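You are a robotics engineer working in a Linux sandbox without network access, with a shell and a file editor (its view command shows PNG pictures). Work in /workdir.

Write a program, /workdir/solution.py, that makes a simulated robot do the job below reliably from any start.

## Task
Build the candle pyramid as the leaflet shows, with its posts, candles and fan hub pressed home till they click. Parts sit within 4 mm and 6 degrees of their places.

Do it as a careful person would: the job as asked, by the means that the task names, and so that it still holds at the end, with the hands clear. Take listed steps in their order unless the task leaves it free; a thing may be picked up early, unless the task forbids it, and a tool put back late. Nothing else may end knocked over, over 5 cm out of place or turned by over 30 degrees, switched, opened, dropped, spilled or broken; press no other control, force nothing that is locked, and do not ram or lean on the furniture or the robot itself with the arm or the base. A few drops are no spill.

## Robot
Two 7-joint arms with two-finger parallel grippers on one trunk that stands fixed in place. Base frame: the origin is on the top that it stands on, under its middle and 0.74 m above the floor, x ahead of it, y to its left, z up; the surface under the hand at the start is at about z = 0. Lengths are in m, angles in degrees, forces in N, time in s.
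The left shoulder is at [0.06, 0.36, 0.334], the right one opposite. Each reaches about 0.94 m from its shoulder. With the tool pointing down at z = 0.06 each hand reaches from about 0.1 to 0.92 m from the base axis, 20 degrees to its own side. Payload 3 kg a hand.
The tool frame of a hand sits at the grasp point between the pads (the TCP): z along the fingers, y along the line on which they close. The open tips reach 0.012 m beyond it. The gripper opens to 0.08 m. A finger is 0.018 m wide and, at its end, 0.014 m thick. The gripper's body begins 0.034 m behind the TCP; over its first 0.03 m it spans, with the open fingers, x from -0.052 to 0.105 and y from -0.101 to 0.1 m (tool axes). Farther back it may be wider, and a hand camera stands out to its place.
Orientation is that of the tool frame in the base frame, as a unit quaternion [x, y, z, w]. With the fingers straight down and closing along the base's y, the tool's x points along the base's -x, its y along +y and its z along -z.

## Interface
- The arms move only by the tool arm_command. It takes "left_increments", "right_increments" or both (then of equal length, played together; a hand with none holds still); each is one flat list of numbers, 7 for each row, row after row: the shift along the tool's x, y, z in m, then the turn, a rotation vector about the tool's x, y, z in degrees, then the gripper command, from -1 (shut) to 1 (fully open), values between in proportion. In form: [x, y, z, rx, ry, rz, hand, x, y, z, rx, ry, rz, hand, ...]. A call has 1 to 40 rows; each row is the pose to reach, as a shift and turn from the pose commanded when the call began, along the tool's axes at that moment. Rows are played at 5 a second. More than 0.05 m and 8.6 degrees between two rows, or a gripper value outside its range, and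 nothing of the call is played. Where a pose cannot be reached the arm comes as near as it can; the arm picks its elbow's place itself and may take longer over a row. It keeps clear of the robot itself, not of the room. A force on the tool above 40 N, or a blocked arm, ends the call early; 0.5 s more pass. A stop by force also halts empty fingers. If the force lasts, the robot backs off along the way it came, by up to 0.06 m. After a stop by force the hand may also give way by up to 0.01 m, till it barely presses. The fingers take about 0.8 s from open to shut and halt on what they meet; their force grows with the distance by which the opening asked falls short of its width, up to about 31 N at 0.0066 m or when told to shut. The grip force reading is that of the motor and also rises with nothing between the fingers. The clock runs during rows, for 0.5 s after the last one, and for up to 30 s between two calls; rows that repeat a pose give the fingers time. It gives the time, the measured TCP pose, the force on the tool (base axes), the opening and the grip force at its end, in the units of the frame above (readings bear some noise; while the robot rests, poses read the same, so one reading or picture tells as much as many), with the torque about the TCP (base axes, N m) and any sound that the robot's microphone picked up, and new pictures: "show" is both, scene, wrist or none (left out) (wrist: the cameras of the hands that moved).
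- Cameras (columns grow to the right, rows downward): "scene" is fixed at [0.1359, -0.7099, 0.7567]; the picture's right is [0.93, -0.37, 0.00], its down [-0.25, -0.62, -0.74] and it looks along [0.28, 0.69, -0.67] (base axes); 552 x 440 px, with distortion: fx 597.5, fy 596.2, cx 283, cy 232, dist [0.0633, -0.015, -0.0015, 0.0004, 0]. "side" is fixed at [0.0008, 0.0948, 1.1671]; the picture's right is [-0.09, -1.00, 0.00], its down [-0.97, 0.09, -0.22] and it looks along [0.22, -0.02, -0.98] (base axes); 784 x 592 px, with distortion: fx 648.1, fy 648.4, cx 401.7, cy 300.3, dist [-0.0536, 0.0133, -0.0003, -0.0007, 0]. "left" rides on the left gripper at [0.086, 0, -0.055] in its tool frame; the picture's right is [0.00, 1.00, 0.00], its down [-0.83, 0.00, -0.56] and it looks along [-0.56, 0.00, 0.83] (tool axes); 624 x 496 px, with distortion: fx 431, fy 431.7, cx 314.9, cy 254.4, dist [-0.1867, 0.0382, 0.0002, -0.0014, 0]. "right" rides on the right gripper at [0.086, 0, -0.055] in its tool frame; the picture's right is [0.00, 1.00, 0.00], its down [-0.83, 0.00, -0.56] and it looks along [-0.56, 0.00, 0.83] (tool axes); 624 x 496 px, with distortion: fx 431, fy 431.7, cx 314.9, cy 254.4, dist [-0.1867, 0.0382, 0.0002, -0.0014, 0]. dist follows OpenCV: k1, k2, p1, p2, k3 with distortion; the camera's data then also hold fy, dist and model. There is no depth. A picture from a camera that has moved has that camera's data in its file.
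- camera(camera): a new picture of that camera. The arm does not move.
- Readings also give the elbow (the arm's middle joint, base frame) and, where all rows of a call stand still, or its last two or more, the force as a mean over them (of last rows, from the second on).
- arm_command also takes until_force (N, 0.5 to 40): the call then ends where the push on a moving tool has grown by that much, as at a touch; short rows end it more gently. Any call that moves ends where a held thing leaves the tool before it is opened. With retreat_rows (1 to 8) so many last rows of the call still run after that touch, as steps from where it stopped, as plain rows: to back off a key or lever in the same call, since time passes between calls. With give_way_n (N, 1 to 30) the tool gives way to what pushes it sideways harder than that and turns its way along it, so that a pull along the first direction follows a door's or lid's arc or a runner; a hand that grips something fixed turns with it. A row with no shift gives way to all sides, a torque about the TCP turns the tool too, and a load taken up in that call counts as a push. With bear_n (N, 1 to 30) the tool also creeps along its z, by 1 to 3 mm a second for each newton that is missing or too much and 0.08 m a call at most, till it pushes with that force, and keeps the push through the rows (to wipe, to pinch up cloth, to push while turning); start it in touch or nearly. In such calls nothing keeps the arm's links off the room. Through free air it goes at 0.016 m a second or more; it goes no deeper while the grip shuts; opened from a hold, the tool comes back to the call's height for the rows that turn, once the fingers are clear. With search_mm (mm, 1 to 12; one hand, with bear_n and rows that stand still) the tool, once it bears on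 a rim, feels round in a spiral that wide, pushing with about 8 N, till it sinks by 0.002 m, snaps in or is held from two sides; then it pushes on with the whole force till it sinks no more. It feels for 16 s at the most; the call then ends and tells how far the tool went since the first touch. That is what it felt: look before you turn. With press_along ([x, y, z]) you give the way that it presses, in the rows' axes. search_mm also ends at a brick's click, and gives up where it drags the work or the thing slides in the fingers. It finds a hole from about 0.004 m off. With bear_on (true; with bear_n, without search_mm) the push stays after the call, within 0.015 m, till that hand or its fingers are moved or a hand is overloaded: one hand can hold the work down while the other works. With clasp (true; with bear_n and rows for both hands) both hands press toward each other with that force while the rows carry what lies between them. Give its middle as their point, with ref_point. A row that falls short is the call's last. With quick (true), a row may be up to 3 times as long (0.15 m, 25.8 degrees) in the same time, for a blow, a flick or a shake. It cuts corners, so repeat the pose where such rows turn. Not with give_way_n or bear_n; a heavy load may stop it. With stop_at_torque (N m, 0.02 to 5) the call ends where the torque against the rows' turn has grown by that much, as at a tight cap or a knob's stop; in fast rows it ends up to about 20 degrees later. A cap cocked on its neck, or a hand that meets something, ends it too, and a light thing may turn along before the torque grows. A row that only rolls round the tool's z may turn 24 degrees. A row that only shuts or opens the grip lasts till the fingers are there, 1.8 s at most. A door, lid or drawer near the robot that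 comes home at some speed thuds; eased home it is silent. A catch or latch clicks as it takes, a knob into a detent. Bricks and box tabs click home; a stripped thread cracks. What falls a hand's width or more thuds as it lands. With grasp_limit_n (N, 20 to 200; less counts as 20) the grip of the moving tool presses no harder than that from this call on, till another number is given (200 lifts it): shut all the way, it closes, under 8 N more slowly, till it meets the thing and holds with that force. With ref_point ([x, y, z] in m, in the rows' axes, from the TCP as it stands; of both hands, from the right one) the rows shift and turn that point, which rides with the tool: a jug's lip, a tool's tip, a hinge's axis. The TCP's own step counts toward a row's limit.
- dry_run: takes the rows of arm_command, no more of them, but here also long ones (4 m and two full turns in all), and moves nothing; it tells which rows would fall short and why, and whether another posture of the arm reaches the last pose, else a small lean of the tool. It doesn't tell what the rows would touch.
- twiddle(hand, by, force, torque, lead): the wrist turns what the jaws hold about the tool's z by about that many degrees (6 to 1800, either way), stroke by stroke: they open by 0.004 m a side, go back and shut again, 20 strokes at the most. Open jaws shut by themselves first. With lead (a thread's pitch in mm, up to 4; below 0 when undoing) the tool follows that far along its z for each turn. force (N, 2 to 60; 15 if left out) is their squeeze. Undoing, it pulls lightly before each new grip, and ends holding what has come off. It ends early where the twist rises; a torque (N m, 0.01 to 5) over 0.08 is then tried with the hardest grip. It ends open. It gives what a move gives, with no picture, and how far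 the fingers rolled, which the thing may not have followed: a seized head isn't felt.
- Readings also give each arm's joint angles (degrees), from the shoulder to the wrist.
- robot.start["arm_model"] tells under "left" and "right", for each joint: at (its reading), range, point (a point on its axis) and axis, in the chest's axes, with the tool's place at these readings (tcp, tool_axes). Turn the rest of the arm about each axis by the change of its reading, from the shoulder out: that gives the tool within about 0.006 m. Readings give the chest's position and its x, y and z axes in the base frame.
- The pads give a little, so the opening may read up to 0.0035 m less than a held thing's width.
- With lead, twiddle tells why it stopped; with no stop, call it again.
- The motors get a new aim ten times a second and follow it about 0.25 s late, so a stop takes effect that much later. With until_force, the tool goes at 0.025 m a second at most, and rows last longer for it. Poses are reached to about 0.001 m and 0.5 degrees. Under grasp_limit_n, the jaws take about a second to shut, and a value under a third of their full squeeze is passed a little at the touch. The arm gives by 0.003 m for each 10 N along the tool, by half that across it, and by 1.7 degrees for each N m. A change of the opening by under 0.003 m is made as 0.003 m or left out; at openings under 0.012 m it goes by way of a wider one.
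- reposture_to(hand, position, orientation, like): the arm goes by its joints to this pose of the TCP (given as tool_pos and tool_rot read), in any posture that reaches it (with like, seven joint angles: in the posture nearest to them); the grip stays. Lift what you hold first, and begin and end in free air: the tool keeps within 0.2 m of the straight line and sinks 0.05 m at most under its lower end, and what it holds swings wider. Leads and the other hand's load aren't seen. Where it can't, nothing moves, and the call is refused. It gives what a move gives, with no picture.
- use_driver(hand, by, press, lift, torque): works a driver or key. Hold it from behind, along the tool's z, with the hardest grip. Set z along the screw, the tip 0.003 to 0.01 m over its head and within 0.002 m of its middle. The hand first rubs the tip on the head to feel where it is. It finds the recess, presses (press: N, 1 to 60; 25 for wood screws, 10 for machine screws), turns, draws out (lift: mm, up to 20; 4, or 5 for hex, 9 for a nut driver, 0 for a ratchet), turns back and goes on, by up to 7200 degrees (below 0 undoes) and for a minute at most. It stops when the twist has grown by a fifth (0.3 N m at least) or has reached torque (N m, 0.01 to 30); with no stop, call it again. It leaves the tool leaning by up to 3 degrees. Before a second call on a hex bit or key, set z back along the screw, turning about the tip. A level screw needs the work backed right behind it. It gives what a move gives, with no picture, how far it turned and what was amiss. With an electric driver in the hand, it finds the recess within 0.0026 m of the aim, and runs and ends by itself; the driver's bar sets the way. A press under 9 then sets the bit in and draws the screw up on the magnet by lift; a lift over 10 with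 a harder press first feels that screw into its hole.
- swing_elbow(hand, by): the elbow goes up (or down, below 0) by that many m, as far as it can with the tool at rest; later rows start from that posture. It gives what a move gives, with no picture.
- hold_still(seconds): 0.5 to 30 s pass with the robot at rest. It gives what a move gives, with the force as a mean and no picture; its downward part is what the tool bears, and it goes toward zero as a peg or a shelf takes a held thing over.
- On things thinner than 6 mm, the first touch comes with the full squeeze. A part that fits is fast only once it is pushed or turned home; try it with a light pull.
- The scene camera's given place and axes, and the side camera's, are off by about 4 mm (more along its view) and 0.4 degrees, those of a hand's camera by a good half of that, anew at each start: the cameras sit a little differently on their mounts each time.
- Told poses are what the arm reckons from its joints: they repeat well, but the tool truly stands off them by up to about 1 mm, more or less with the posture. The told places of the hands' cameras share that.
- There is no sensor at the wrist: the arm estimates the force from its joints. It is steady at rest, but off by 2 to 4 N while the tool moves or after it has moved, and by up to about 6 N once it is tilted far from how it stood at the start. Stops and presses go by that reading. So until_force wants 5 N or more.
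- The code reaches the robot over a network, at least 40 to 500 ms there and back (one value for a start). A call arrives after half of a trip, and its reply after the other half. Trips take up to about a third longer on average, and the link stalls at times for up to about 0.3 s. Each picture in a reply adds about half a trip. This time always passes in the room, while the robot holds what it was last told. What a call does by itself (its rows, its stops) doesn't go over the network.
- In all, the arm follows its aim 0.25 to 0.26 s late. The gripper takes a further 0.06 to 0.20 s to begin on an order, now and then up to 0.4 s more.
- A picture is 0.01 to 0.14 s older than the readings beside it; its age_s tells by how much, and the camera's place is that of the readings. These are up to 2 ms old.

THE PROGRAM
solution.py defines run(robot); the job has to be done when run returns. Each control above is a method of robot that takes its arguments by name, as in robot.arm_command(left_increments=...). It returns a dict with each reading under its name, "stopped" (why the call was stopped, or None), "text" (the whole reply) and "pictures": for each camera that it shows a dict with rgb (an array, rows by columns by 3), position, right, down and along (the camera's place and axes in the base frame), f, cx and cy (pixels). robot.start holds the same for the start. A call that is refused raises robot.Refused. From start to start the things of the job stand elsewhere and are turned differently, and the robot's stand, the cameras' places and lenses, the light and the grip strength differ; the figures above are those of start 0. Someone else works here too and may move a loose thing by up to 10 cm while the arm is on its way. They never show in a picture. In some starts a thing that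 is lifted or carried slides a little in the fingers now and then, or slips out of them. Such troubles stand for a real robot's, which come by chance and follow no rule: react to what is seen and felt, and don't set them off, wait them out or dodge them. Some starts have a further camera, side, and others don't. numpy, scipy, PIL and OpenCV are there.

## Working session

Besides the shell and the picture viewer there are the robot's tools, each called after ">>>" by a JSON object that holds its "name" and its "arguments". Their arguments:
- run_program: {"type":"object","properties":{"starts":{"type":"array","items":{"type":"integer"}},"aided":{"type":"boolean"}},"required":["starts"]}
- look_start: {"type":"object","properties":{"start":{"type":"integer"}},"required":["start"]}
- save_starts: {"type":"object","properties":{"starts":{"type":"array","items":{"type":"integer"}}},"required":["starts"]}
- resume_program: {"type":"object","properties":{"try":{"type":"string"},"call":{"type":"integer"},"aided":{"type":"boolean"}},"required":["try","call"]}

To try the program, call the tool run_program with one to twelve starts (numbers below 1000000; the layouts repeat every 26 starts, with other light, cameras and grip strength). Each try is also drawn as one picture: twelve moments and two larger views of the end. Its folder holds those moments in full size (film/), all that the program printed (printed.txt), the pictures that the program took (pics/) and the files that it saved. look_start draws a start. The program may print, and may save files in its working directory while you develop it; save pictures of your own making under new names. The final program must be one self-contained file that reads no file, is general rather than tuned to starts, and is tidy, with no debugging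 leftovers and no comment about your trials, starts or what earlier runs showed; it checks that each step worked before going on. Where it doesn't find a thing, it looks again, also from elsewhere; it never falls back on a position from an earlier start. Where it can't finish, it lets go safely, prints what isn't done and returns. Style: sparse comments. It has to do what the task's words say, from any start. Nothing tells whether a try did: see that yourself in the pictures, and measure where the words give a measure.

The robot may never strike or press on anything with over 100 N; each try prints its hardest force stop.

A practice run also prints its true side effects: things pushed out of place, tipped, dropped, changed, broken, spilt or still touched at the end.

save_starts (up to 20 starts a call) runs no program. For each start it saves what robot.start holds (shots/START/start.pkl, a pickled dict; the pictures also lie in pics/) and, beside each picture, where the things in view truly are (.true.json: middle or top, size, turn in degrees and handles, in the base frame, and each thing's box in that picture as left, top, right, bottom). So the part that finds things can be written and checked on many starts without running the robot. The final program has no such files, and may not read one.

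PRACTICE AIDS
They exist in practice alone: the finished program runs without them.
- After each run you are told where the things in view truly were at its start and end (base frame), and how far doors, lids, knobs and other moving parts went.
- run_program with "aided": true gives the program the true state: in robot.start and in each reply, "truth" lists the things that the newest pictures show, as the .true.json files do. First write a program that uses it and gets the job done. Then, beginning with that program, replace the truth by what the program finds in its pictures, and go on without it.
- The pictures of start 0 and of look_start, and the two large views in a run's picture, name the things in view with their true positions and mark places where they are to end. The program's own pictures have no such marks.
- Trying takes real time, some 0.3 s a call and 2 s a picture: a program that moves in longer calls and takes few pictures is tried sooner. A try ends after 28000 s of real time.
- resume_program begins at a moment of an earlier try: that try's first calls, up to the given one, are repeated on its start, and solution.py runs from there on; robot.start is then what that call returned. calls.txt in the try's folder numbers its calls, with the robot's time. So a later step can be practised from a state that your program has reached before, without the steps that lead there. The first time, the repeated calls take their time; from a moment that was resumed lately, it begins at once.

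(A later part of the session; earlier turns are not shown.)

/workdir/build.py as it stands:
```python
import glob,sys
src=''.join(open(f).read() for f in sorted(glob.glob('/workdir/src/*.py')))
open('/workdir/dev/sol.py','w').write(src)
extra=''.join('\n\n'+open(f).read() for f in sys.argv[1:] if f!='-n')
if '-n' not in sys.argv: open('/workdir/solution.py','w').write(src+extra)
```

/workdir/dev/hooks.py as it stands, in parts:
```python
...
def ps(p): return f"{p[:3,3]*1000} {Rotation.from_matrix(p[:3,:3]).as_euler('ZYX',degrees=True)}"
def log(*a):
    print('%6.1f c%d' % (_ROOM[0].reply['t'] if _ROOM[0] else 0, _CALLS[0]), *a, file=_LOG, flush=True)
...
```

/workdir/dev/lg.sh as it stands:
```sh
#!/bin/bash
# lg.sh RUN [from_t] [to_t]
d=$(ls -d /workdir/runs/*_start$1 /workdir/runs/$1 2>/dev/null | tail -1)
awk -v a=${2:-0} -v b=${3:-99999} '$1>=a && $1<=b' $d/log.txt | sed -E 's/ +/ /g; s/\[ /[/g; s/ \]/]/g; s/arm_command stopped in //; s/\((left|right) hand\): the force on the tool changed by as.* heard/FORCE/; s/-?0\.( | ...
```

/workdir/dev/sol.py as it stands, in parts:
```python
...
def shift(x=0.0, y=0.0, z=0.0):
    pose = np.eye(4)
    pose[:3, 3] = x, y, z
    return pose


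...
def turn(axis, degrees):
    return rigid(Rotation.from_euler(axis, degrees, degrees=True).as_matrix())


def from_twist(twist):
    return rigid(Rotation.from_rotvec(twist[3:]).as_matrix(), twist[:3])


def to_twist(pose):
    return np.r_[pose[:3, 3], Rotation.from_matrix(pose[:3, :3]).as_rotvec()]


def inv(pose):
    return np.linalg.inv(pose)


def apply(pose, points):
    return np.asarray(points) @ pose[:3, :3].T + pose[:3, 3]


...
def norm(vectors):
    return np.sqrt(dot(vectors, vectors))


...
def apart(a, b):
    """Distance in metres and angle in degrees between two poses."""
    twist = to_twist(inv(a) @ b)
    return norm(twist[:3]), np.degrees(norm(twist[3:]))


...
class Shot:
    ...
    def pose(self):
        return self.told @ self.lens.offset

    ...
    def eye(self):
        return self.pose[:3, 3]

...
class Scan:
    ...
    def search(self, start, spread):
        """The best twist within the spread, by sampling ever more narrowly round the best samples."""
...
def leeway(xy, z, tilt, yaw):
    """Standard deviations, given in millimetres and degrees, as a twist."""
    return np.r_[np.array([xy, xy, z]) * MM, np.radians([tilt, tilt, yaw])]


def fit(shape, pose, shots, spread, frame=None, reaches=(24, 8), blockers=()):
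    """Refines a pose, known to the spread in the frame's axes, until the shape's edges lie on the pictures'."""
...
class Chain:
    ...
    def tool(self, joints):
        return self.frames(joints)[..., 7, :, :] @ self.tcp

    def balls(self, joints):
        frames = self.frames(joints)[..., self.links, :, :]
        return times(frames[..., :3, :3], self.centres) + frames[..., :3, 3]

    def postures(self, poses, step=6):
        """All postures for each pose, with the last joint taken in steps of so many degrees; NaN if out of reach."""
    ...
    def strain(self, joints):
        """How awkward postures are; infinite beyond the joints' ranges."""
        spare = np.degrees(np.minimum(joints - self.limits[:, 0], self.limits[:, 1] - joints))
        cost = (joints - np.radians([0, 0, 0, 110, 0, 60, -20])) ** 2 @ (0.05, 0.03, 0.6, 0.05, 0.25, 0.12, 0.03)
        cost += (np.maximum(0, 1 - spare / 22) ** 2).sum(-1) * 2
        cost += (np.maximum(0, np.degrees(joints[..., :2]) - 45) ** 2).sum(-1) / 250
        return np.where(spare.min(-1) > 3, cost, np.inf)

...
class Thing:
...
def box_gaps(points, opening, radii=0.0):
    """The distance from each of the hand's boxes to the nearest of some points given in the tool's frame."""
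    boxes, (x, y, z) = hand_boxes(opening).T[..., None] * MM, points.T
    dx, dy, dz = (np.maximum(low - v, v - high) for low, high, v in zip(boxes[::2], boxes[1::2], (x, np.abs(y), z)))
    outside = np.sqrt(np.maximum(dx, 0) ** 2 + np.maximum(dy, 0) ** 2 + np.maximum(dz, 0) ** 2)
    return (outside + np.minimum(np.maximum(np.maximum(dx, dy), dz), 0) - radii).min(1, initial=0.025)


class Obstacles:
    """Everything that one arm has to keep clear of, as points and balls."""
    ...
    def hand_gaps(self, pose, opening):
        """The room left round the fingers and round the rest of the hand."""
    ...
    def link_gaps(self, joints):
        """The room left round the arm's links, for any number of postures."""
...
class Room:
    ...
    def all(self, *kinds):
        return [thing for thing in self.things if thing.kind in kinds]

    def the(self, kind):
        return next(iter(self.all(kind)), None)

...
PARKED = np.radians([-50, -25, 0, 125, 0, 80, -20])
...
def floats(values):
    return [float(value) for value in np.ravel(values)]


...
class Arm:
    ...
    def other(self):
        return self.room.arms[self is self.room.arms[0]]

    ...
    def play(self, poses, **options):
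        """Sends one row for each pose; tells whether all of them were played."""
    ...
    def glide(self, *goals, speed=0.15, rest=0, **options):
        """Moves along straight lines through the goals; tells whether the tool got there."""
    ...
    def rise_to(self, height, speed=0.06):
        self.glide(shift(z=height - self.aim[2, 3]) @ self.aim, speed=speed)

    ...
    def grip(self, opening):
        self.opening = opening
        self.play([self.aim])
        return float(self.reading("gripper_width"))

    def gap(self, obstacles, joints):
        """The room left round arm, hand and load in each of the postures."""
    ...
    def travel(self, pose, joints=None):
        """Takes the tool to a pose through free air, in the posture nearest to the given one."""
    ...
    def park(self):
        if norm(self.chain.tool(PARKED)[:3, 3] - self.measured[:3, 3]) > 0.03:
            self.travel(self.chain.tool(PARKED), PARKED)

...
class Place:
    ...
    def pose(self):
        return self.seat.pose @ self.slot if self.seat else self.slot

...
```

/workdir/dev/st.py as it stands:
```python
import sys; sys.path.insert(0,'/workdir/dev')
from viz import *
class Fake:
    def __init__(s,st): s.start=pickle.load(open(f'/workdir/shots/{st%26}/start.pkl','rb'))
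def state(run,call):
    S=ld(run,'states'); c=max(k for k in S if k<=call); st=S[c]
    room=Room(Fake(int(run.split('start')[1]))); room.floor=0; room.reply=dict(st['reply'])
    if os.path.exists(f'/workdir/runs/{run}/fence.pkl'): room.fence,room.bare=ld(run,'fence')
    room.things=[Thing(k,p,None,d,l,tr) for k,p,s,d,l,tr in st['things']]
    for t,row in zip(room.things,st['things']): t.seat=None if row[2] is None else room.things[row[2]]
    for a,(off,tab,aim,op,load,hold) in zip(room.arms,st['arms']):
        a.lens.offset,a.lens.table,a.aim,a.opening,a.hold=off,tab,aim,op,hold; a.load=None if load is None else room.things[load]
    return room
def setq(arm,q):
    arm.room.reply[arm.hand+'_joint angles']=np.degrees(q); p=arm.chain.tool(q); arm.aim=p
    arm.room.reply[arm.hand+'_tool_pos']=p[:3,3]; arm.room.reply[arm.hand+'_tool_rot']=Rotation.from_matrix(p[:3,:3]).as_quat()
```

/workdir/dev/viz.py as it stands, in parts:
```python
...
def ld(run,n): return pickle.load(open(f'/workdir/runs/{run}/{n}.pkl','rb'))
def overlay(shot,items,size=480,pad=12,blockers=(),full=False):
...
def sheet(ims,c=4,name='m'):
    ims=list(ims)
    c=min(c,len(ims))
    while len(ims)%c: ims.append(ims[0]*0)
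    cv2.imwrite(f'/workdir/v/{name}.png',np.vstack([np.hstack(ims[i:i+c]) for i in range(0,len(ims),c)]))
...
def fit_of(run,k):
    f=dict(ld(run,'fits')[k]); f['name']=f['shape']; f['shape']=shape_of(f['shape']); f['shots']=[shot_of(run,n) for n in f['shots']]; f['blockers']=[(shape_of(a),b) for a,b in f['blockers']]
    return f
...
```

```bash
cd /workdir && python build.py -n >/dev/null; cd dev && cat > t_ref.py <<'E'
from st import *
import re
room=Room(Fake(0)); room.things=[Thing('mast',np.eye(4))]; room.floor=-1
for a in room.arms: setq(a,PARKED)
rows=[]
for f in sorted(glob.glob('/workdir/runs/02*/log.txt')):
    hand=None; L=open(f).read().splitlines()
    for i,l in enumerate(L):
        if 'REFUSED' in l:
            q=np.array([float(x) for x in re.search(r'\[(.*)\]',l).group(1).split()])
            m=next((x for x in L[i:] if 'held up' in x or ' snap ' in x),'')
            hand='left' if ('the left' in m or re.search(r'snap \d+ l',m)) else 'right'
            rows.append((f.split('/')[-2],hand,q))
seen=[]
for run,hand,q in rows:
    if any(norm(q-s)<8 for s in seen): continue
    seen.append(q); arm=room.arms[hand=='right']; o=Obstacles(arm); qq=np.radians(q); p=arm.chain.tool(qq)
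    print(run[-4:],hand[0],q.round().astype(int),(p[:3,3]*100).round().astype(int),'links %.0f'%(o.link_gaps(qq[None])[0]*1000),'hand',np.array(o.hand_gaps(p,0.03))*1000,'strain %.1f'%arm.chain.strain(qq))
E
python t_ref.py
```

```text
rt78 l [  11  -40   31  157 -144  -17  -16] [29 10 30] links 86 hand [25. 25.] strain 2.3
rt78 l [ -8 -18  21 144 -72  37  -3] [57 31 36] links 154 hand [25. 25.] strain 0.5
rt80 r [ 24  -2   5 145  74  16 -61] [ 51 -14  22] links 204 hand [25. 25.] strain 0.5
rt80 r [ 26   2  -4 151 107  -2 -39] [ 48 -29  15] links 190 hand [25. 25.] strain 1.1
rt82 l [-24  10  12 145 -85  22   4] [52 44 12] links 156 hand [25. 25.] strain 0.7
rt88 r [   3  -44   54  153 -121  -10  -22] [26  0 29] links 98 hand [25. 25.] strain 1.9
rt88 r [ -6   0  12 149 -57  18 -24] [ 53 -30  18] links 145 hand [25. 25.] strain 0.4
rt88 r [-19   6   4 155 -91   0  20] [ 45 -37  11] links 116 hand [25. 25.] strain 0.9
rt94 l [  14  -37   44  155 -136    1  -14] [28  1 29] links 96 hand [25. 25.] strain 2.0
rt94 l [ 11 -26  19 148 -20  22   3] [50 12 40] links 172 hand [25. 25.] strain 0.2
rt94 l [  0 -47  41 150 -64  -1  -7] [37 -2 47] links 103 hand [25. 25.] strain 0.8
t104 l [-26 -24  42 158 -74  15   5] [49 24 25] links 60 hand [25. 25.] strain 1.0
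t114 r [ -9  -8  12 148  54  29 -17] [ 54 -32  24] links 197 hand [25. 25.] strain 0.3
t120 l [   0  -34   51  145 -142  -19 -190] [28  1 30] links 133 hand [25. 25.] strain 2.8
t120 r [ 10  -4  11 146 -69  29 -66] [ 53 -21  22] links 152 hand [25. 25.] strain 0.5
t120 l [ 48  47  26 103 -34  12  -9] [ 24 -33   8] links 26 hand [25. 25.] strain 0.4
t120 l [ 50  46  23 103 -45  11  16] [ 23 -33   8] links 13 hand [25.   12.26] strain 0.5
t120 r [  42    5  -61  166 -149  -16 -153] [ 24 -36   9] links 28 hand [25.    9.99] strain 4.0
t120 r [ 28  40  57 132 -60  32 -67] [ 5 16  8] links 17 hand [25. 25.] strain 1.0
t120 r [ 52  -6   4 126   2  40  -8] [38 12 37] links 186 hand [25. 25.] strain 0.2
t120 r [  36    4  -54  166 -151  -15   30] [ 23 -36   8] links 34 hand [25.    9.46] strain 3.8
t120 r [  45    9  -60  164 -149  -19 -162] [ 24 -36   9] links 41 hand [25.   23.83] strain 3.9
t120 r [  48   10  -63  164 -148  -20   16] [ 24 -36   9] links 38 hand [25.   23.62] strain 3.8
t120 r [ 51   3 -14 170 140 -14 -28] [ 23 -34   8] links 37 hand [25.    4.58] strain 3.3
t120 r [-17  -1  46 139  80  29  12] [52 -8 25] links 196 hand [25. 25.] strain 0.9
t127 r [   6    1  -40  168 -152  -13 -113] [ 23 -41   9] links 43 hand [25.   10.71] strain 3.8
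t127 r [ -19   -4  -13  167 -156  -18 -107] [ 24 -40  11] links 59 hand [25.  12.6] strain 4.2
t127 r [ -31   -7    0  167 -157  -20 -104] [ 24 -40  12] links 59 hand [25.   12.91] strain 4.5
t127 r [  -2    1  -32  168 -152  -13 -113] [ 23 -41   9] links 51 hand [25.   10.72] strain 3.7
t127 r [ 45   4 -20 169 139 -15  15] [ 24 -39   9] links 35 hand [25.   15.02] strain 3.1
t127 r [ 20 -13   8 155  86   7 -16] [ 49 -21  25] links 176 hand [25. 25.] strain 0.7
```

```bash
cd /workdir && cat > dev/x2.py <<'E'
def run(robot):
    room = Room(robot); room.floor = 0.04; out = []
    seed = int(abs(robot.start['left_tool_pos'][0]) * 1e4); rng = np.random.default_rng(seed)
    for a in room.arms: a.rise_to(0.42, 0.24)
    for a in room.arms: a.park(); a.grip(0.03)
    for who, centre, n in ((1, (0.06, -0.36), 22), (0, (0.06, -0.36), 12), (1, (0.0, 0.0), 12)):
        arm = room.arms[who]; arm.other.park(); done = 0
        while done < n:
            th = np.radians(rng.uniform(-10, 100) if centre[1] else rng.uniform(-80, 0)); d = np.array([np.cos(th), np.sin(th), 0]); z = rng.uniform(0.085, 0.12)
            R = turn('ZYZ', (rng.uniform(0, 360), 180 + rng.uniform(0, 40), rng.uniform(0, 360)))
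            a, b = (shift(*(np.r_[centre, z] + r * d)) @ R for r in (0.29 if centre[1] else 0.24, 0.07))
            P = arm.chain.postures(a, 4)[0]; c = arm.chain.strain(P); q = P[c.argmin()]
            if c.min() > 3 or arm.gap(Obstacles(arm), q[None])[0] < 0.02: continue
            done += 1
            try: arm.travel(a, q)
            except Setback: continue
            tws = [to_twist(inv(a) @ (a @ from_twist(to_twist(inv(a) @ b) * k / 22))) for k in range(1, 23)]
            rows = np.c_[np.array(tws)[:, :3], np.zeros((22, 3)), np.full(22, -0.25)]
            dr = room.robot.dry_run(**{arm.hand + '_increments': floats(rows)})
            log('dry', {k: v for k, v in dr.items() if k != 'pictures'})
            trace = []
            for k in range(1, 12):
                g = a @ from_twist(to_twist(inv(a) @ b) * k / 11)
                arm.play([g]); e = apart(g, arm.measured); trace.append((g, arm.measured, arm.joints))
                if e[0] > 0.008 or room.reply['stopped']: break
            log('END', arm.hand, k, e, np.degrees(arm.joints), room.reply['text'][-200:].replace('\n', ' '))
            out.append((who, centre, trace, dr.get('text'))); pickle.dump(out, open('x2.pkl', 'wb'))
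            arm.aim = arm.measured if room.reply['stopped'] else arm.aim
            arm.glide(a)
            arm.aim = arm.aim
E
python build.py dev/hooks.py dev/x2.py
```

```text
(no output)
```

>>> {"name": "run_program", "arguments": {"starts": [27,53]}}

```text
start 27: the program ran to its end; ended at 647 s after 457 calls; force stops 0; side effects: none; picture: runs/023_start27/film.png
truly, at the start (base frame, m): pyramid base middle [0.396, 0.054, 0.011], turned -91.0 degrees; tree turntable middle [0.214, 0.186, 0.1], turned 76.0 degrees; three-armed bridge middle [0.441, 0.536, 0.011], turned -66.0 degrees; fan vane middle [0.202, -0.284, 0.008], turned 119.0 degrees; fan vane middle [0.357, -0.133, 0.008], turned 79.0 degrees; fan vane middle [0.465, -0.131, 0.008], turned -76.0 degrees; fan vane middle [0.294, -0.201, 0.008], turned 83.0 degrees; fan vane middle [0.434, -0.339, 0.008], turned 73.0 degrees; fan vane middle [0.54, -0.302, 0.008], turned 29.0 degrees; turned post middle [0.38, 0.355, 0.085], turned -93.0 degrees; turned post middle [0.378, 0.305, 0.085], turned -93.0 degrees; turned post middle [0.375, 0.255, 0.085], turned -93.0 degrees; candle middle [0.33, 0.357, 0.049], turned -93.0 degrees; candle middle [0.328, 0.307, 0.049], turned -93.0 degrees; candle middle [0.326, 0.257, 0.049], turned -93.0 degrees; fan hub middle [0.169, 0.02, 0.027], turned 68.0 degrees
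truly, at the end (base frame, m): pyramid base middle [0.396, 0.054, 0.011], turned -91.0 degrees; tree turntable middle [0.214, 0.186, 0.1], turned 76.0 degrees; three-armed bridge middle [0.441, 0.536, 0.011], turned -66.0 degrees; fan vane middle [0.202, -0.284, 0.008], turned 119.0 degrees; fan vane middle [0.357, -0.133, 0.008], turned 79.0 degrees; fan vane middle [0.465, -0.131, 0.008], turned -76.0 degrees; fan vane middle [0.294, -0.201, 0.008], turned 83.0 degrees; fan vane middle [0.434, -0.339, 0.008], turned 73.0 degrees; fan vane middle [0.54, -0.302, 0.008], turned 29.0 degrees; turned post middle [0.38, 0.355, 0.085], turned -93.0 degrees; turned post middle [0.378, 0.305, 0.085], turned -93.0 degrees; turned post middle [0.375, 0.255, 0.085], turned -93.0 degrees; candle middle [0.33, 0.357, 0.049], turned -93.0 degrees; candle middle [0.328, 0.307, 0.049], turned -93.0 degrees; candle middle [0.326, 0.257, 0.049], turned -93.0 degrees; fan hub middle [0.169, 0.02, 0.027], turned 68.0 degrees

start 53: the program ran to its end; ended at 568 s after 457 calls; force stops 0; side effects: none; picture: runs/023_start53/film.png
truly, at the start (base frame, m): pyramid base middle [0.396, 0.054, 0.011], turned -91.0 degrees; tree turntable middle [0.214, 0.186, 0.1], turned 76.0 degrees; three-armed bridge middle [0.441, 0.536, 0.011], turned -66.0 degrees; fan vane middle [0.202, -0.285, 0.008], turned 119.0 degrees; fan vane middle [0.357, -0.133, 0.008], turned 79.0 degrees; fan vane middle [0.465, -0.131, 0.008], turned -76.0 degrees; fan vane middle [0.294, -0.201, 0.008], turned 83.0 degrees; fan vane middle [0.434, -0.339, 0.008], turned 73.0 degrees; fan vane middle [0.54, -0.303, 0.008], turned 29.0 degrees; turned post middle [0.38, 0.355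, 0.085], turned -93.0 degrees; turned post middle [0.378, 0.305, 0.085], turned -93.0 degrees; turned post middle [0.376, 0.255, 0.085], turned -93.0 degrees; candle middle [0.33, 0.357, 0.049], turned -93.0 degrees; candle middle [0.328, 0.307, 0.049], turned -93.0 degrees; candle middle [0.326, 0.257, 0.049], turned -93.0 degrees; fan hub middle [0.169, 0.02, 0.027], turned 68.0 degrees
truly, at the end (base frame, m): pyramid base middle [0.396, 0.054, 0.011], turned -91.0 degrees; tree turntable middle [0.214, 0.186, 0.1], turned 76.0 degrees; three-armed bridge middle [0.441, 0.536, 0.011], turned -66.0 degrees; fan vane middle [0.202, -0.285, 0.008], turned 119.0 degrees; fan vane middle [0.357, -0.133, 0.008], turned 79.0 degrees; fan vane middle [0.465, -0.131, 0.008], turned -76.0 degrees; fan vane middle [0.294, -0.201, 0.008], turned 83.0 degrees; fan vane middle [0.434, -0.339, 0.008], turned 73.0 degrees; fan vane middle [0.54, -0.303, 0.008], turned 29.0 degrees; turned post middle [0.38, 0.355, 0.085], turned -93.0 degrees; turned post middle [0.378, 0.305, 0.085], turned -93.0 degrees; turned post middle [0.376, 0.255, 0.085], turned -93.0 degrees; candle middle [0.33, 0.357, 0.049], turned -93.0 degrees; candle middle [0.328, 0.307, 0.049], turned -93.0 degrees; candle middle [0.326, 0.257, 0.049], turned -93.0 degrees; fan hub middle [0.169, 0.02, 0.027], turned 68.0 degrees
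```

```bash
cd /workdir && python build.py dev/hooks.py; grep -E "dry|END" runs/023_start27/log.txt | head -4 | cut -c1-900; cat > dev/t_x2.py <<'E'
from st import *
import re
room=Room(Fake(1)); room.things=[Thing('mast',np.eye(4))]; room.floor=-1
for a in room.arms: setq(a,PARKED)
D=ld('023_start27','x2')+ld('023_start53','x2')
for key in ((1,-.36),(0,-.36),(1,0)):
  print(key)
  for who,c,tr,txt in D:
    if (who,c[1])!=key: continue
    arm=room.arms[who]; o=Obstacles(arm); g,m,q=tr[-1]; p=arm.chain.tool(q)
    b=arm.chain.balls(q); ax=norm(b[:,:2]-c)-arm.chain.radii; k=np.where(arm.chain.links>=4,ax,9).argmin()
    why=re.findall(r'\(([^()]*)\)',txt)
    print(len(tr),np.degrees(q).round().astype(int),(p[:3,3]*100).round().astype(int),'links %.0f'%(o.link_gaps(q[None])[0]*1000),'hand',(np.array(o.hand_gaps(p,0.03))*1000).round(),'ball',arm.chain.links[k],k,'%.0f z%.0f'%(ax[k]*1000,b[k,2]*1000),re.sub(r'.*short','',txt.split(';')[0])[:50])
E
cd dev; python t_x2.py
```

```text
  15.5 c9 dry {'stopped': None, 'text': 'right hand would fall short: row 8, 9, 10, 11, 12, 13, 14, 15, 16, 17, 18, 19, 20, 21, 22 (row 8: joint 4 at its end (1 is at the shoulder); short by 0.009 m and 0.0 degrees; no clear posture reaches the last pose from here)', 'right hand would fall short': 'row 8, 9, 10, 11, 12, 13, 14, 15, 16, 17, 18, 19, 20, 21, 22 (row 8: joint 4 at its end (1 is at the shoulder); short by 0.009 m and 0.0 degrees; no clear posture reaches the last pose from here)'}
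  21.9 c13 END right 4 (np.float64(0.009541800509905303), np.float64(0.27842254055525567)) [-57.9 -55.   85.1 173.6  85.9  91.   27.8] t by 0.009 m and 0.0 degrees) right joints allow a turn about the tool's z of: [90.0, -230.0] chest position: [-0.0001, -0.0002, 0.3341] chest axes: [[1.0, 0.0, 0.0], [0.0, 1.0, 0.0], [0.0, 0.0, 1.0]]
  25.8 c16 dry {'stopped': None, 'text': 'right hand would fall short: row 11, 12, 13, 14, 15, 16, 17, 18, 19, 20, 21, 22 (row 11: joint 4 at its end (1 is at the shoulder); short by 0.005 m and 0.0 degrees; no clear posture reaches the last pose from here)', 'right hand would fall short': 'row 11, 12, 13, 14, 15, 16, 17, 18, 19, 20, 21, 22 (row 11: joint 4 at its end (1 is at the shoulder); short by 0.005 m and 0.0 degrees; no clear posture reaches the last pose from here)'}
  32.2 c22 END right 6 (np.float64(0.014953164860798411), np.float64(0.13794127449524732)) [-88.4 -59.5  87.1 173.8  77.4  88.7   4.2]  by 0.015 m and 0.0 degrees) right joints allow a turn about the tool's z of: [110.0, -210.0] chest position: [-0.0001, -0.0002, 0.3341] chest axes: [[1.0, 0.0, 0.0], [0.0, 1.0, 0.0], [0.0, 0.0, 1.0]]
(1, -0.36)
4 [-58 -55  85 174  86  91  28] [ 25 -25  10] links 12 hand [25. 25.] ball 4 18 151 z424 : row 8, 9, 10, 11, 12, 13, 14, 15, 16, 17, 18, 19
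6 [-88 -60  87 174  77  89   4] [ 24 -39   9] links 31 hand [25. 25.] ball 4 18 156 z410 : row 11, 12, 13, 14, 15, 16, 17, 18, 19, 20, 21, 
3 [-16 -56  77 174  78  70 -34] [ 23 -18  12] links 33 hand [25. 25.] ball 4 18 141 z442 : row 5, 6, 7, 8, 9, 10, 11, 12, 13, 14, 15, 16, 1
7 [ -79  -38   79  174   63   79 -149] [ 22 -34  10] links 32 hand [25. 19.] ball 4 18 130 z461 : row 13, 14, 15, 16, 17, 18, 19, 20, 21, 22 (row 
5 [ 42 -18 -32 174 -48  60  30] [ 26 -39  12] links 41 hand [25. 25.] ball 4 16 45 z633 : row 10, 11, 12, 13, 14, 15, 16, 17, 18, 19, 20, 
3 [ 73 -12 -16 174 -30  34  51] [ 20 -16  10] links 64 hand [25. 25.] ball 4 16 55 z630 : row 8, 9, 10, 11, 12, 13, 14, 15, 16, 17, 18, 19
3 [-20 -60  86 174  83  63 -77] [ 26 -20  11] links 31 hand [25. 25.] ball 4 18 155 z412 : row 4, 5, 6, 7, 8, 9, 10, 11, 12, 13, 14, 15, 16
4 [-37 -52  86 174  79  66 -51] [ 26 -25   9] links 31 hand [25. 25.] ball 4 18 148 z429 : row 7, 8, 9, 10, 11, 12, 13, 14, 15, 16, 17, 18,
6 [   4   -9   26  170  165  -10 -200] [ 24 -31  11] links 34 hand [25.  6.] ball 4 16 76 z628 : row 11, 12, 13, 14, 15, 16, 17, 18, 19, 20, 21, 
7 [   3  -99   93  174   82  122 -124] [ 11 -20  11] links 30 hand [25. 25.] ball 5 22 158 z332 : row 12, 13, 14, 15, 16, 17, 18, 19, 20, 21, 22 (
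5 [ -48   22   47  170 -129  -20   35] [ 16 -18  12] links 10 hand [25. 14.] ball 5 24 91 z222 : row 9, 10, 11, 12, 13, 14, 15, 16, 17, 18, 19, 2
4 [  -3    7   33  174 -108  -17   24] [ 12 -15   9] links 4 hand [25. 25.] ball 5 24 68 z254 : row 8, 9, 10, 11, 12, 13, 14, 15, 16, 17, 18, 19
4 [ -2 -66  88 174  81  76   5] [ 17 -16  10] links 31 hand [25. 25.] ball 5 22 159 z319 : row 7, 8, 9, 10, 11, 12, 13, 14, 15, 16, 17, 18,
4 [  22   -7  -13  172 -144    2 -136] [ 26 -27   9] links 38 hand [25. 25.] ball 4 16 79 z623 : row 8, 9, 10, 11, 12, 13, 14, 15, 16, 17, 18, 19
7 [ 14 -10  23 172 165 -14  69] [ 21 -31  11] links 25 hand [25. -2.] ball 4 16 66 z628 : row 14, 15, 16, 17, 18, 19, 20, 21, 22 (row 14: 
3 [ 82 -12 -36 174 -67  41 -51] [ 26 -21  10] links 12 hand [25. 25.] ball 4 16 67 z625 : row 5, 6, 7, 8, 9, 10, 11, 12, 13, 14, 15, 16, 1
2 [  0 -15  65 174  84  26 -61] [ 22 -15   9] links 40 hand [25. 25.] ball 4 16 94 z612 : row 3, 4, 5, 6, 7, 8, 9, 10, 11, 12, 13, 14, 15,
3 [  8 -48  75 174  79  68  22] [ 12 -12  11] links 34 hand [25. 25.] ball 4 18 132 z459 : row 5, 6, 7, 8, 9, 10, 11, 12, 13, 14, 15, 16, 1
5 [ 71 -14 -18 174 -33  49 -57] [ 21 -22  11] links 60 hand [25. 25.] ball 4 16 46 z633 : row 13, 14, 15, 16, 17, 18, 19, 20, 21, 22 (row 
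2 [  28  -10  -27  174  -26   24 -146] [ 33 -34   9] links 69 hand [25. 25.] ball 4 16 70 z624 : row 6, 7, 8, 9, 10, 11, 12, 13, 14, 15, 16, 17, 
4 [-56 -59  78 174  76  78 -72] [ 29 -32  12] links 3 hand [25. 25.] ball 4 18 145 z435 : row 7, 8, 9, 10, 11, 12, 13, 14, 15, 16, 17, 18,
6 [ 11  -8  38 169 157 -14 -10] [ 23 -27  11] links 34 hand [25. 15.] ball 4 16 87 z626 : row 11, 12, 13, 14, 15, 16, 17, 18, 19, 20, 21, 
9 [-57 -56  93 174  60  82 -59] [ 19 -34   9] links 1 hand [25.  0.] ball 5 22 156 z294 : row 17, 18, 19, 20, 21, 22 (row 17: the arm woul
3 [ -40  -17   25  174 -130   -1 -114] [ 30 -39  11] links 14 hand [25. 25.] ball 4 16 40 z635 : row 6, 7, 8, 9, 10, 11, 12, 13, 14, 15, 16, 17, 
6 [  49    0  -54  165 -164  -12  103] [ 25 -34   9] links 24 hand [25. 19.] ball 4 16 117 z616 : row 11, 12, 13, 14, 15, 16, 17, 18, 19, 20, 21, 
4 [ 75 -19 -50 174 -61  53 -48] [ 28 -30  10] links 2 hand [25. 25.] ball 5 19 68 z474 : row 8, 9, 10, 11, 12, 13, 14, 15, 16, 17, 18, 19
6 [   6  -78   92  174   83  101 -110] [ 10 -18   9] links 32 hand [25. 25.] ball 5 22 159 z314 : row 11, 12, 13, 14, 15, 16, 17, 18, 19, 20, 21, 
2 [ 42 -11 -31 174 -74  29  66] [ 32 -30   9] links 11 hand [25. 25.] ball 4 16 68 z625 : row 3, 4, 5, 6, 7, 8, 9, 10, 11, 12, 13, 14, 15,
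2 [ 16  -9 -11 174 -70  33  38] [ 32 -37   9] links 19 hand [25. 25.] ball 4 16 67 z625 : row 4, 5, 6, 7, 8, 9, 10, 11, 12, 13, 14, 15, 16
6 [ -10    1    6  174 -118  -15 -100] [ 22 -25   9] links 17 hand [25. 25.] ball 5 24 80 z266 : row 10, 11, 12, 13, 14, 15, 16, 17, 18, 19, 20, 
2 [ 46 -12 -22 174 -68  34  70] [ 31 -27  10] links 21 hand [25. 25.] ball 4 16 56 z630 : row 3, 4, 5, 6, 7, 8, 9, 10, 11, 12, 13, 14, 15,
5 [   5  -66   89  174   75   78 -176] [ 15 -17  10] links 31 hand [25. 25.] ball 5 22 158 z315 : row 9, 10, 11, 12, 13, 14, 15, 16, 17, 18, 19, 2
3 [  17   -4  -13  174 -108  -15 -163] [ 25 -21  11] links 8 hand [25. 25.] ball 5 21 79 z335 : row 9, 10, 11, 12, 13, 14, 15, 16, 17, 18, 19, 2
4 [-10 -72  88 174  90  96  76] [ 15 -15  10] links 30 hand [25. 25.] ball 5 22 158 z325 : row 7, 8, 9, 10, 11, 12, 13, 14, 15, 16, 17, 18,
3 [-91 -51  79 174  90  90  93] [ 31 -38  12] links 33 hand [25. 25.] ball 4 18 141 z445 : row 5, 6, 7, 8, 9, 10, 11, 12, 13, 14, 15, 16, 1
6 [-102   44   96  174  -34   58   25] [ 21 -25  11] links 1 hand [25. 25.] ball 5 20 103 z421 : row 11, 12, 13, 14, 15, 16, 17, 18, 19, 20, 21, 
6 [-63 -62  84 174  67  79 -37] [ 25 -37  11] links 7 hand [25. 25.] ball 4 18 154 z414 : row 11, 12, 13, 14, 15, 16, 17, 18, 19, 20, 21, 
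5 [-23 -92  96 174  82  96  92] [ 24 -26  11] links 31 hand [25. 25.] ball 5 22 158 z315 : row 9, 10, 11, 12, 13, 14, 15, 16, 17, 18, 19, 2
4 [ 59 -17 -12 174 146  -1 -51] [ 24 -22  12] links 16 hand [25. 20.] ball 4 16 30 z638 : row 7, 8, 9, 10, 11, 12, 13, 14, 15, 16, 17, 18,
4 [ -56   28   52  170 -123   -9   20] [ 19 -17  10] links 16 hand [25. 25.] ball 5 24 80 z218 : row 7, 8, 9, 10, 11, 12, 13, 14, 15, 16, 17, 18,
4 [126   9 -94 171 126 -15 -86] [ 29 -39  12] links 13 hand [25. 25.] ball 4 16 116 z605 : row 8, 9, 10, 11, 12, 13, 14, 15, 16, 17, 18, 19
3 [ 44 -12 -37 174 -70  45  94] [ 31 -38  10] links 8 hand [25. 25.] ball 4 16 69 z624 : row 5, 6, 7, 8, 9, 10, 11, 12, 13, 14, 15, 16, 1
9 [-30 -63  95 174  61  82  38] [ 18 -30   9] links 9 hand [25.  7.] ball 5 22 155 z293 : row 16, 17, 18, 19, 20, 21, 22 (row 16: the arm 
4 [  -6  -56   81  174   78   70 -209] [ 18 -16  11] links 32 hand [25. 25.] ball 4 18 145 z435 : row 6, 7, 8, 9, 10, 11, 12, 13, 14, 15, 16, 17, 
(0, -0.36)
7 [  56   28   23  125   -5   24 -169] [ 16 -21  10] links 15 hand [25. 18.] ball 6 27 149 z240 : row 12, 13, 14, 15, 16, 17, 18, 19, 20, 21, 22 (
5 [ 54  26  27 123  11  51  50] [ 10 -15  11] links 9 hand [25. 25.] ball 6 27 153 z239 : row 9, 10, 11, 12, 13, 14, 15, 16, 17, 18, 19, 2
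7 [ 24  88  85  85 -81  86 -42] [ 22 -31  10] links -2 hand [25. 25.] ball 6 27 132 z248 : row 13, 14, 15, 16, 17, 18, 19, 20, 21, 22 (row 
7 [ 49  30  26 121 -85  15  68] [ 17 -24  11] links 34 hand [25. 25.] ball 6 27 151 z242 : row 13, 14, 15, 16, 17, 18, 19, 20, 21, 22 (row 
4 [ 49  27  30 119  -6  58  12] [ 14 -15  12] links -5 hand [25. 25.] ball 6 25 145 z321 : row 7, 8, 9, 10, 11, 12, 13, 14, 15, 16, 17, 18,
9 [ 60  35  25 124  31  -8 104] [ 16 -27   9] links 44 hand [ 25. -11.] ball 5 24 150 z272 : row 16, 17, 18, 19, 20, 21, 22 (row 16: the arm 
6 [ 52  46  24 100  -2  11 -30] [ 25 -36  11] links -10 hand [25. 19.] ball 5 24 124 z277 : row 11, 12, 13, 14, 15, 16, 17, 18, 19, 20, 21, 
4 [  52   38   25  104  -26   57 -144] [ 23 -22   9] links -7 hand [25. 25.] ball 6 25 138 z302 : row 7, 8, 9, 10, 11, 12, 13, 14, 15, 16, 17, 18,
5 [ 58  40  16 101  -5  25 119] [ 27 -32  11] links -5 hand [25. 25.] ball 5 24 137 z295 : row 9, 10, 11, 12, 13, 14, 15, 16, 17, 18, 19, 2
4 [  50   30   27  112  -23   55 -112] [ 22 -19  11] links -6 hand [25. 25.] ball 6 25 146 z330 : row 6, 7, 8, 9, 10, 11, 12, 13, 14, 15, 16, 17, 
5 [ 53  29  18 122 -66  14  75] [ 22 -24  11] links 35 hand [25. 18.] ball 6 27 165 z243 : row 10, 11, 12, 13, 14, 15, 16, 17, 18, 19, 20, 
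8 [ 56  44  23 102 -11  16 -69] [ 20 -35  10] links -11 hand [25. 25.] ball 6 27 117 z238 : row 16, 17, 18, 19, 20, 21, 22 (row 16: the arm 
5 [ 37  29  48 129 -80  48 -71] [ 16 -18  11] links 47 hand [25. 25.] ball 6 27 159 z238 : row 9, 10, 11, 12, 13, 14, 15, 16, 17, 18, 19, 2
5 [  52   38   25  102  -25   43 -128] [ 24 -28  12] links -6 hand [25.  7.] ball 6 25 143 z337 : row 10, 11, 12, 13, 14, 15, 16, 17, 18, 19, 20, 
5 [  40   43   40  100  -37   56 -186] [ 24 -26  12] links -9 hand [25.  9.] ball 6 25 139 z337 : row 9, 10, 11, 12, 13, 14, 15, 16, 17, 18, 19, 2
5 [ 76  26   0 121 -19  24 114] [ 22 -23  11] links -1 hand [25. 21.] ball 6 25 148 z330 : row 9, 10, 11, 12, 13, 14, 15, 16, 17, 18, 19, 2
6 [ 35  65  54  80 -40  60 -10] [ 25 -33   9] links -6 hand [25. 25.] ball 5 24 143 z309 : row 11, 12, 13, 14, 15, 16, 17, 18, 19, 20, 21, 
3 [ 94  21 -13 128 -18  42 -56] [ 18 -14  10] links 3 hand [25. 25.] ball 6 25 137 z311 : row 5, 6, 7, 8, 9, 10, 11, 12, 13, 14, 15, 16, 1
4 [ 66  37   7 103  -6  40 113] [ 26 -26   9] links -4 hand [25. 25.] ball 5 24 136 z293 : row 8, 9, 10, 11, 12, 13, 14, 15, 16, 17, 18, 19
6 [  12   76   77  108  -87   71 -161] [ 22 -25  10] links -8 hand [25. 25.] ball 6 27 141 z244 : row 11, 12, 13, 14, 15, 16, 17, 18, 19, 20, 21, 
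7 [  22   65   78  119  -95   86 -121] [ 14 -21  12] links 9 hand [25. -9.] ball 6 27 109 z249 : row 13, 14, 15, 16, 17, 18, 19, 20, 21, 22 (row 
2 [ 50  31  24 116 -62  42   9] [ 28 -21  10] links 3 hand [25. 25.] ball 6 25 148 z299 : row 3, 4, 5, 6, 7, 8, 9, 10, 11, 12, 13, 14, 15,
8 [  36   45   44  103  -16   41 -134] [ 19 -29  12] links 2 hand [25. -9.] ball 6 27 147 z257 : row 16, 17, 18, 19, 20, 21, 22 (row 16: the arm 
6 [  52   28   24  121  -61   27 -133] [ 20 -23  11] links 4 hand [25. 25.] ball 6 27 138 z250 : row 11, 12, 13, 14, 15, 16, 17, 18, 19, 20, 21, 
(1, 0)
10 [ 56   7  27 153 -14  42 116] [11 -2  9] links -5 hand [13. -9.] ball 5 24 -11 z307 : row 18, 19, 20, 21, 22 (row 18: the arm would me
11 [  20    3   67  163   25   22 -158] [ 7 -2  9] links -10 hand [-3.  3.] ball 5 24 -3 z314 every row is in reach
10 [ 46  -3  36 159  22  41  72] [ 9 -4 11] links 6 hand [  3. -14.] ball 5 24 -13 z344 : row 20, 21, 22 (row 20: the arm would meet the r
11 [102  -2 -16 161  24  30 -87] [ 7 -1 11] links -10 hand [-3. 14.] ball 5 24 -17 z339 every row is in reach
11 [  41   -8   49  166  -80   19 -201] [ 7 -2 11] links -4 hand [ -3. -26.] ball 6 27 10 z240 every row is in reach
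11 [107   3  -5 170  46  -6 -86] [ 7 -3  9] links 21 hand [-3.  3.] ball 6 27 33 z231 every row is in reach
11 [ 30   0  54 163 105  29 -32] [ 7 -1 10] links 107 hand [-5. 16.] ball 5 23 57 z320 every row is in reach
10 [   4   51   78  142  -49   82 -179] [ 9 -4 10] links 36 hand [ 11. -10.] ball 5 24 15 z335 : row 19, 20, 21, 22 (row 19: the arm would meet t
9 [ 24  10  57 153 -10  52  88] [ 9 -6  9] links 6 hand [  6. -12.] ball 5 24 -6 z318 : row 17, 18, 19, 20, 21, 22 (row 17: the arm woul
9 [  45   -2   43  160  -18   40 -119] [10 -5 10] links 20 hand [ -2. -12.] ball 6 25 5 z308 : row 17, 18, 19, 20, 21, 22 (row 17: the arm woul
9 [ 38 -14  54 170  34  20  71] [10 -4 12] links 11 hand [23. -9.] ball 5 24 27 z323 : row 18, 19, 20, 21, 22 (row 18: the arm would me
11 [ -10   23   94  158  -65   43 -174] [ 8  0 12] links -6 hand [ -1. -18.] ball 6 25 -28 z331 : row 22 (row 22: the arm would meet the robot's b
11 [ 48  -4  42 170  16   7 108] [ 9 -2 10] links 31 hand [  6. -15.] ball 6 27 41 z249 : row 20, 21, 22 (row 20: the arm would meet the r
11 [164  10 -67 156 165   8 -66] [ 7 -2  9] links 2 hand [-5.  1.] ball 5 22 -2 z312 every row is in reach
10 [ 50  10  34 142  -9  62 -26] [10 -1 12] links -7 hand [ 3. -7.] ball 5 24 -25 z341 : row 20, 21, 22 (row 20: the arm would meet the r
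11 [  44    9   32  151   36   50 -121] [ 7 -1 10] links 148 hand [-6. 13.] ball 5 24 46 z331 every row is in reach
11 [ 99  -2 -14 158  17  52 -75] [ 5 -7 11] links -10 hand [1. 4.] ball 5 24 -24 z345 : row 21, 22 (row 21: the arm would meet the robot
11 [ 61   3  22 157  38  35  65] [ 7 -1 10] links 8 hand [ -6. -10.] ball 5 24 -15 z332 every row is in reach
11 [  -2  -47   93  150 -123  -29  -42] [ 6 -4 11] links 1 hand [  1. -12.] ball 5 22 -12 z337 : row 22 (row 22: the arm would meet the robot's b
11 [  42    7   39  153    8   39 -181] [8 0 9] links -3 hand [-4. -5.] ball 5 24 -23 z327 : row 21, 22 (row 21: the arm would meet the robot
11 [ 60  -8  32 166  32  23  21] [ 7 -2 12] links -7 hand [-2.  1.] ball 5 24 10 z338 every row is in reach
11 [ 14   8  64 158  28  41  55] [ 6 -4  9] links 25 hand [ -5. -13.] ball 5 24 5 z329 every row is in reach
11 [116  -1 -30 156  -4  39 -78] [ 8 -2 11] links -9 hand [ 4. 17.] ball 5 24 -5 z335 every row is in reach
7 [  5 -19  83 162  26  27 115] [14 -2 12] links -12 hand [25. 25.] ball 5 24 -11 z312 : row 14, 15, 16, 17, 18, 19, 20, 21, 22 (row 14: 
```

```bash
cd /workdir/dev && cat > t_x2.py <<'E'
from st import *
import re
room=Room(Fake(1)); room.things=[Thing('mast',np.eye(4))]; room.floor=-1
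for a in room.arms: setq(a,PARKED)
D=ld('023_start27','x2')+ld('023_start53','x2')
for who,c,tr,txt in D:
    arm=room.arms[who]; o=Obstacles(arm); g,m,q=tr[-1]; p=arm.chain.tool(q)
    why=(re.findall(r'\(row \d+: (.*?);',txt) or [''])[0]
    lg=o.link_gaps(q[None])[0]*1000; hg=np.array(o.hand_gaps(p,0.03))*1000
    if np.degrees(q[3])>173.3 or min(lg,*hg)<8: continue
    per=box_gaps(apply(inv(p),o.balls[:,:3]),0.03,o.balls[:,3]+0.05)+0.05
    print(who,np.degrees(q).round().astype(int),(p[:3,3]*100).round().astype(int),'links %.0f'%lg,(per*1000).round().astype(int),why[-32:])
E
python t_x2.py
```

```text
1 [ -48   22   47  170 -129  -20   35] [ 16 -18  12] links 10 [75 75 40 75 43 62 14]  arm would meet the robot's body
1 [  22   -7  -13  172 -144    2 -136] [ 26 -27   9] links 38 [75 75 31 75 75 75 31]  arm would meet the robot's body
1 [ 11  -8  38 169 157 -14 -10] [ 23 -27  11] links 34 [75 75 36 72 75 75 15]  arm would meet the robot's body
0 [  56   28   23  125   -5   24 -169] [ 16 -21  10] links 15 [65 74 33 75 63 75 18]  arm would meet the robot's body
0 [ 54  26  27 123  11  51  50] [ 10 -15  11] links 9 [75 75 39 75 75 75 34]  arm would meet the robot's body
0 [ 49  30  26 121 -85  15  68] [ 17 -24  11] links 34 [67 65 32 66 75 75 47]  arm would meet the robot's body
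0 [ 53  29  18 122 -66  14  75] [ 22 -24  11] links 35 [75 75 36 75 75 75 18]  arm would meet the robot's body
1 [  49    0  -54  165 -164  -12  103] [ 25 -34   9] links 24 [75 75 37 75 61 72 19]  arm would meet the robot's body
1 [ -56   28   52  170 -123   -9   20] [ 19 -17  10] links 16 [75 75 46 75 73 75 32]  arm would meet the robot's body
1 [126   9 -94 171 126 -15 -86] [ 29 -39  12] links 13 [75 75 75 75 35 53 75]  arm would meet the robot's body
0 [ 37  29  48 129 -80  48 -71] [ 16 -18  11] links 47 [75 75 39 75 75 75 45]  arm would meet the robot's body
```

```bash
cd /workdir/dev && cat > t_x3.py <<'E'
from st import *
import re
from scipy.optimize import differential_evolution
room=Room(Fake(1)); room.things=[Thing('mast',np.eye(4))]; room.floor=-1
for a in room.arms: setq(a,PARKED)
D=ld('023_start27','x2')+ld('023_start53','x2')
S=[]
for who,c,tr,txt in D:
    if c[1]==0: continue
    arm=room.arms[who]; o=Obstacles(arm)
    for k,(g,m,q) in enumerate(tr):
        stop=k==len(tr)-1 and np.degrees(q[3])<173.3 and apart(g,m)[0]>.008
        b=np.c_[arm.chain.balls(q),arm.chain.radii]
        tgt=o.other if who==0 else b[arm.chain.links<=1]
        outer=b[arm.chain.links>=3]
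        lg=(norm(outer[:,None,:3]-tgt[:,:3])-tgt[:,3]).min(1)-outer[:,3]
        S.append((stop,apply(inv(arm.chain.tool(q)),tgt[:,:3]),tgt[:,3],lg,who,q))
L=room.arms[0].chain.links; L=L[L>=3]
def gaps(p):
    a,c,r,cx,cz,cr,m=p
    H=np.array([(0,a,-c,r),(0,-a,-c,r),(0,0,-c,r),(cx,0,-cz,cr)])
    return np.array([(*(norm(H[:,None,:3]-t)-tr-H[:,3:]).min(1),lg[L>=5].min()-m) for s,t,tr,lg,w,q in S])
st=np.array([s[0] for s in S])
def cost(p):
    g=gaps(p).min(1)*1000; return (np.where(g[st]>0,g[st],.4*g[st])**2).sum()+.1*(np.minimum(g[~st],0)**2).sum()
r=differential_evolution(cost,[(.03,.1),(.04,.12),(.02,.1),(.06,.11),(.04,.09),(.02,.09),(0,.04)],maxiter=25,popsize=8,seed=0)
print(r.x*1000,r.fun); G=gaps(r.x)*1000; print(G[st].min(1).round(),G[st].argmin(1),[s[4] for s in S if s[0]],np.sort(G[~st].min(1))[:12].round())
E
python t_x3.py
```

```text
[70.23 82.19 73.74 70.66 66.49 38.66 15.96] 487.52217857103494
[ -8.  -6.  -6. -18.  -4.   0.  -2.   3.   7.  -1.   0.  -6.  -3.  -1.  -2.   1.  -7.  -0.   0.  -3.   4.  -2.  -5.   3.  -2.   7.   0.  -4.  -0.   7. -15.   3.] [0 4 1 0 1 0 1 4 1 4 3 4 4 4 4 1 4 0 4 4 0 4 4 4 4 4 4 4 3 4 0 0] [1, 1, 1, 1, 1, 0, 0, 0, 0, 0, 0, 0, 0, 0, 0, 0, 0, 1, 1, 1, 0, 0, 0, 0, 0, 0, 0, 0, 0, 0, 0, 0] [-15. -14. -14. -12. -11. -11. -10.  -8.  -8.  -8.  -7.  -7.]
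```

```bash
cd /workdir
dev/lg.sh 022_start104 1100 1215 | grep -v " snap" | cut -c1-150 | head -24; cd dev; cat > /tmp/a.py <<'E'
from st import *
run='022_start104'; room=state(run,500); f=fit_of(run,160); h=room.the('holder'); print(ps(h.pose))
for k in (160,163,166):
    f=fit_of(run,k); r=fit(h.shape,h.pose,f['shots'],leeway(8,.3,.1,5),reaches=(40,16,8)); print(r.quality,ps(r.pose))
E
PYTHONPATH=. python /tmp/a.py; grep -h "hold vane" ../runs/02*/log.txt | awk '{print $NF}' | sort -n | uniq -c | tr '\n' ' '
```

```text
1102.9 c483 f153 hold vane [132] q0.47 d [0.1 -0.2 -0.1 -1. -0.9 -0.3] -> pad [-0.3 -0.2 3.1] pitch -2.7 roll 3.6 w 11.5
1102.9 c483 f154 <genexpr> hub [132] q0.35 d [-0.2 0.1 -0.1 0.2 -0.2 -0.1] -> [378.6 101.4 188.9] [61.2 -0.3 0.3]
1102.9 c483 f155 check_seat hub [132] q0.71 d [0 0 0.1 -0.1 0.1 0] -> [378.6 101.4 189.1] [61.2 -0.2 0.2]
1106.4 c484 off [0.6 0.1 0.6 0 -0.1 0.1] F [-0.4 -1.4 3.8] w 11.5
1110.0 c487 f156 <genexpr> hub [133] q0.41 d [0.1 -0.2 0.2 -0.2 0.1 -0.8] -> [378.9 101.3 189.2] [60.4 0 0]
1110.0 c487 f157 check_seat hub [133] q0.71 d [0.5 0.3 -0.1 0.2 0 0.1] -> [378.9 101.9 189.1] [60.5 0 0.2]
1110.0 c487 f158 check_fitted vane [133] q0.63 d [0.6 -0.2 0.5 0.5 3.7 0.1] -> [390.7 122.4 207.6] [60.6 3.7 0.6]
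1117.6 c492 f159 inspect vane [134, 135] q0.65 d [-0.9 0.5 -1. 0.8 -0.1 -0.2] -> [437.1 -237.2 10.9] [14.8 10.8 -29.9]
1117.6 c492 take TAKE vane left cost 3.1 grasp [7.2 -3.5 16.1] [0 0 -150.1] open 24 to hub
1130.5 c499 f160 still_there vane [136] q0.66 d [0.1 1.7 0.4 0 -0.3 -0.2] -> [436.7 -235.6 10.4] [14.8 10.5 -29.9]
1130.5 c500 ! row 13 FORCE None F [-0.8, 0.0, 0.4] z 0.0396
1130.5 c500 TEXT , [0.0, 0.0, 1.0]] stops so far: 1, the hardest at 40 N stopped in row 13 (left hand): the force on the tool changed by as much as wa
1135.3 c501 SETBACK the vane was not reached, as the hand met something
1135.3 c501 find_again FIND vane [436.7 -235.6 10.4] [14.8 10.5 -29.9]
1146.5 c509 f161 inspect vane [137, 138] q0.63 d [-0.1 -1.8 0.2 0 0.4 0.2] -> [437.2 -236.9 11.5] [14.7 10.9 -29.9]
1151.0 c513 f162 inspect vane [139, 140] q0.70 d [-0.1 0.2 -0.5 -0.4 -0.1 0.2] -> [437. -237.1 11.] [14.9 10.9 -30.3]
1151.0 c513 take TAKE vane left cost 4.0 grasp [6.4 -2.3 16.5] [-5.2 -14.1 -159.7] open 22 to hub
1163.2 c520 f163 still_there vane [141] q0.72 d [0.5 1.4 0.3 0.1 -0.1 -0.3] -> [437.1 -235.6 10.4] [14.7 10.7 -30.2]
1163.2 c521 ! row 13 FORCE None F [0.3, 0.8, 0.6] z 0.0425
1167.8 c522 SETBACK the vane was not reached, as the hand met something
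1167.8 c522 find_again FIND vane [437.1 -235.6 10.4] [14.7 10.7 -30.2]
1180.9 c530 f164 inspect vane [142, 143] q0.63 d [-0.4 -1.5 -0.1 0.2 0.2 0] -> [437.2 -237. 11.2] [14.6 10.9 -30]
1186.2 c534 f165 inspect vane [144, 145] q0.69 d [-0.1 0.3 -0.3 -0.3 -0.1 0.1] -> [437. -237. 10.9] [14.8 10.8 -30.2]
1186.2 c534 take TAKE vane left cost 7.4 grasp [5. -2.6 17.3] [-11. -28.1 -157.6] open 22 to hub
      1 6.5      77 11.2      14 11.3      17 11.4      55 11.5      12 11.6       8 11.7       7 11.8       9 11.9       2 12.1       1 12.9       3 13.3 Traceback (most recent call last):
  File "/tmp/a.py", line 1, in <module>
    from st import *
  File "/workdir/dev/st.py", line 2, in <module>
    from viz import *
  File "/workdir/dev/viz.py", line 2, in <module>
    from sol import *
  File "/workdir/dev/sol.py", line 8, in <module>
    import cv2
ModuleNotFoundError: No module named 'cv2'
```

```bash
cd /workdir/dev; cp /tmp/a.py tmp_a.py; python tmp_a.py; python - <<'E'
from st import *
run='022_start104'; room=state(run,500); v=[t for t in room.all('vane') if not t.done and norm(t.pose[:2,3]-(.437,-.237))<.02][0]
f=fit_of(run,160); s=f['shots'][0]; tool=s.tool
arm=room.arms[0]; o=Obstacles(arm,[v],PARKED)
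for d in range(20,64,5):
    p=tool@shift(z=d/1000); print(d,p[2,3].round(4),np.array(o.hand_gaps(p,.024))*1000)
h=room.the('holder')
sheet([overlay(s,[(h.shape,h.pose),(v.shape,f['out'])],600,full=True)]+[overlay(x,[(h.shape,h.pose),(v.shape,f['out'])],600,full=True) for x in fit_of(run,159)['shots'][:1]])
E
```

```text
[ 386.71 -175.64    0.84] ypr [ 1.77  0.02 -0.01]
0.6181022034387127 [ 385.04 -174.56    0.68] ypr [ 2.03  0.03 -0.06]
0.7099123280940965 [ 385.55 -175.35    0.58] ypr [ 1.93  0.05 -0.03]
0.7601496280645305 [ 386.77 -176.57    0.64] ypr [ 1.82  0.04 -0.03]
20 0.0646 [25. 25.]
25 0.0597 [21.93 25.  ]
30 0.0548 [17.14 25.  ]
35 0.0499 [12.14 25.  ]
40 0.0449 [ 7.15 25.  ]
45 0.04 [ 2.22 25.  ]
50 0.0351 [ 0.29 25.  ]
55 0.0302 [ 0.29 25.  ]
60 0.0253 [ 0.29 25.  ]
```

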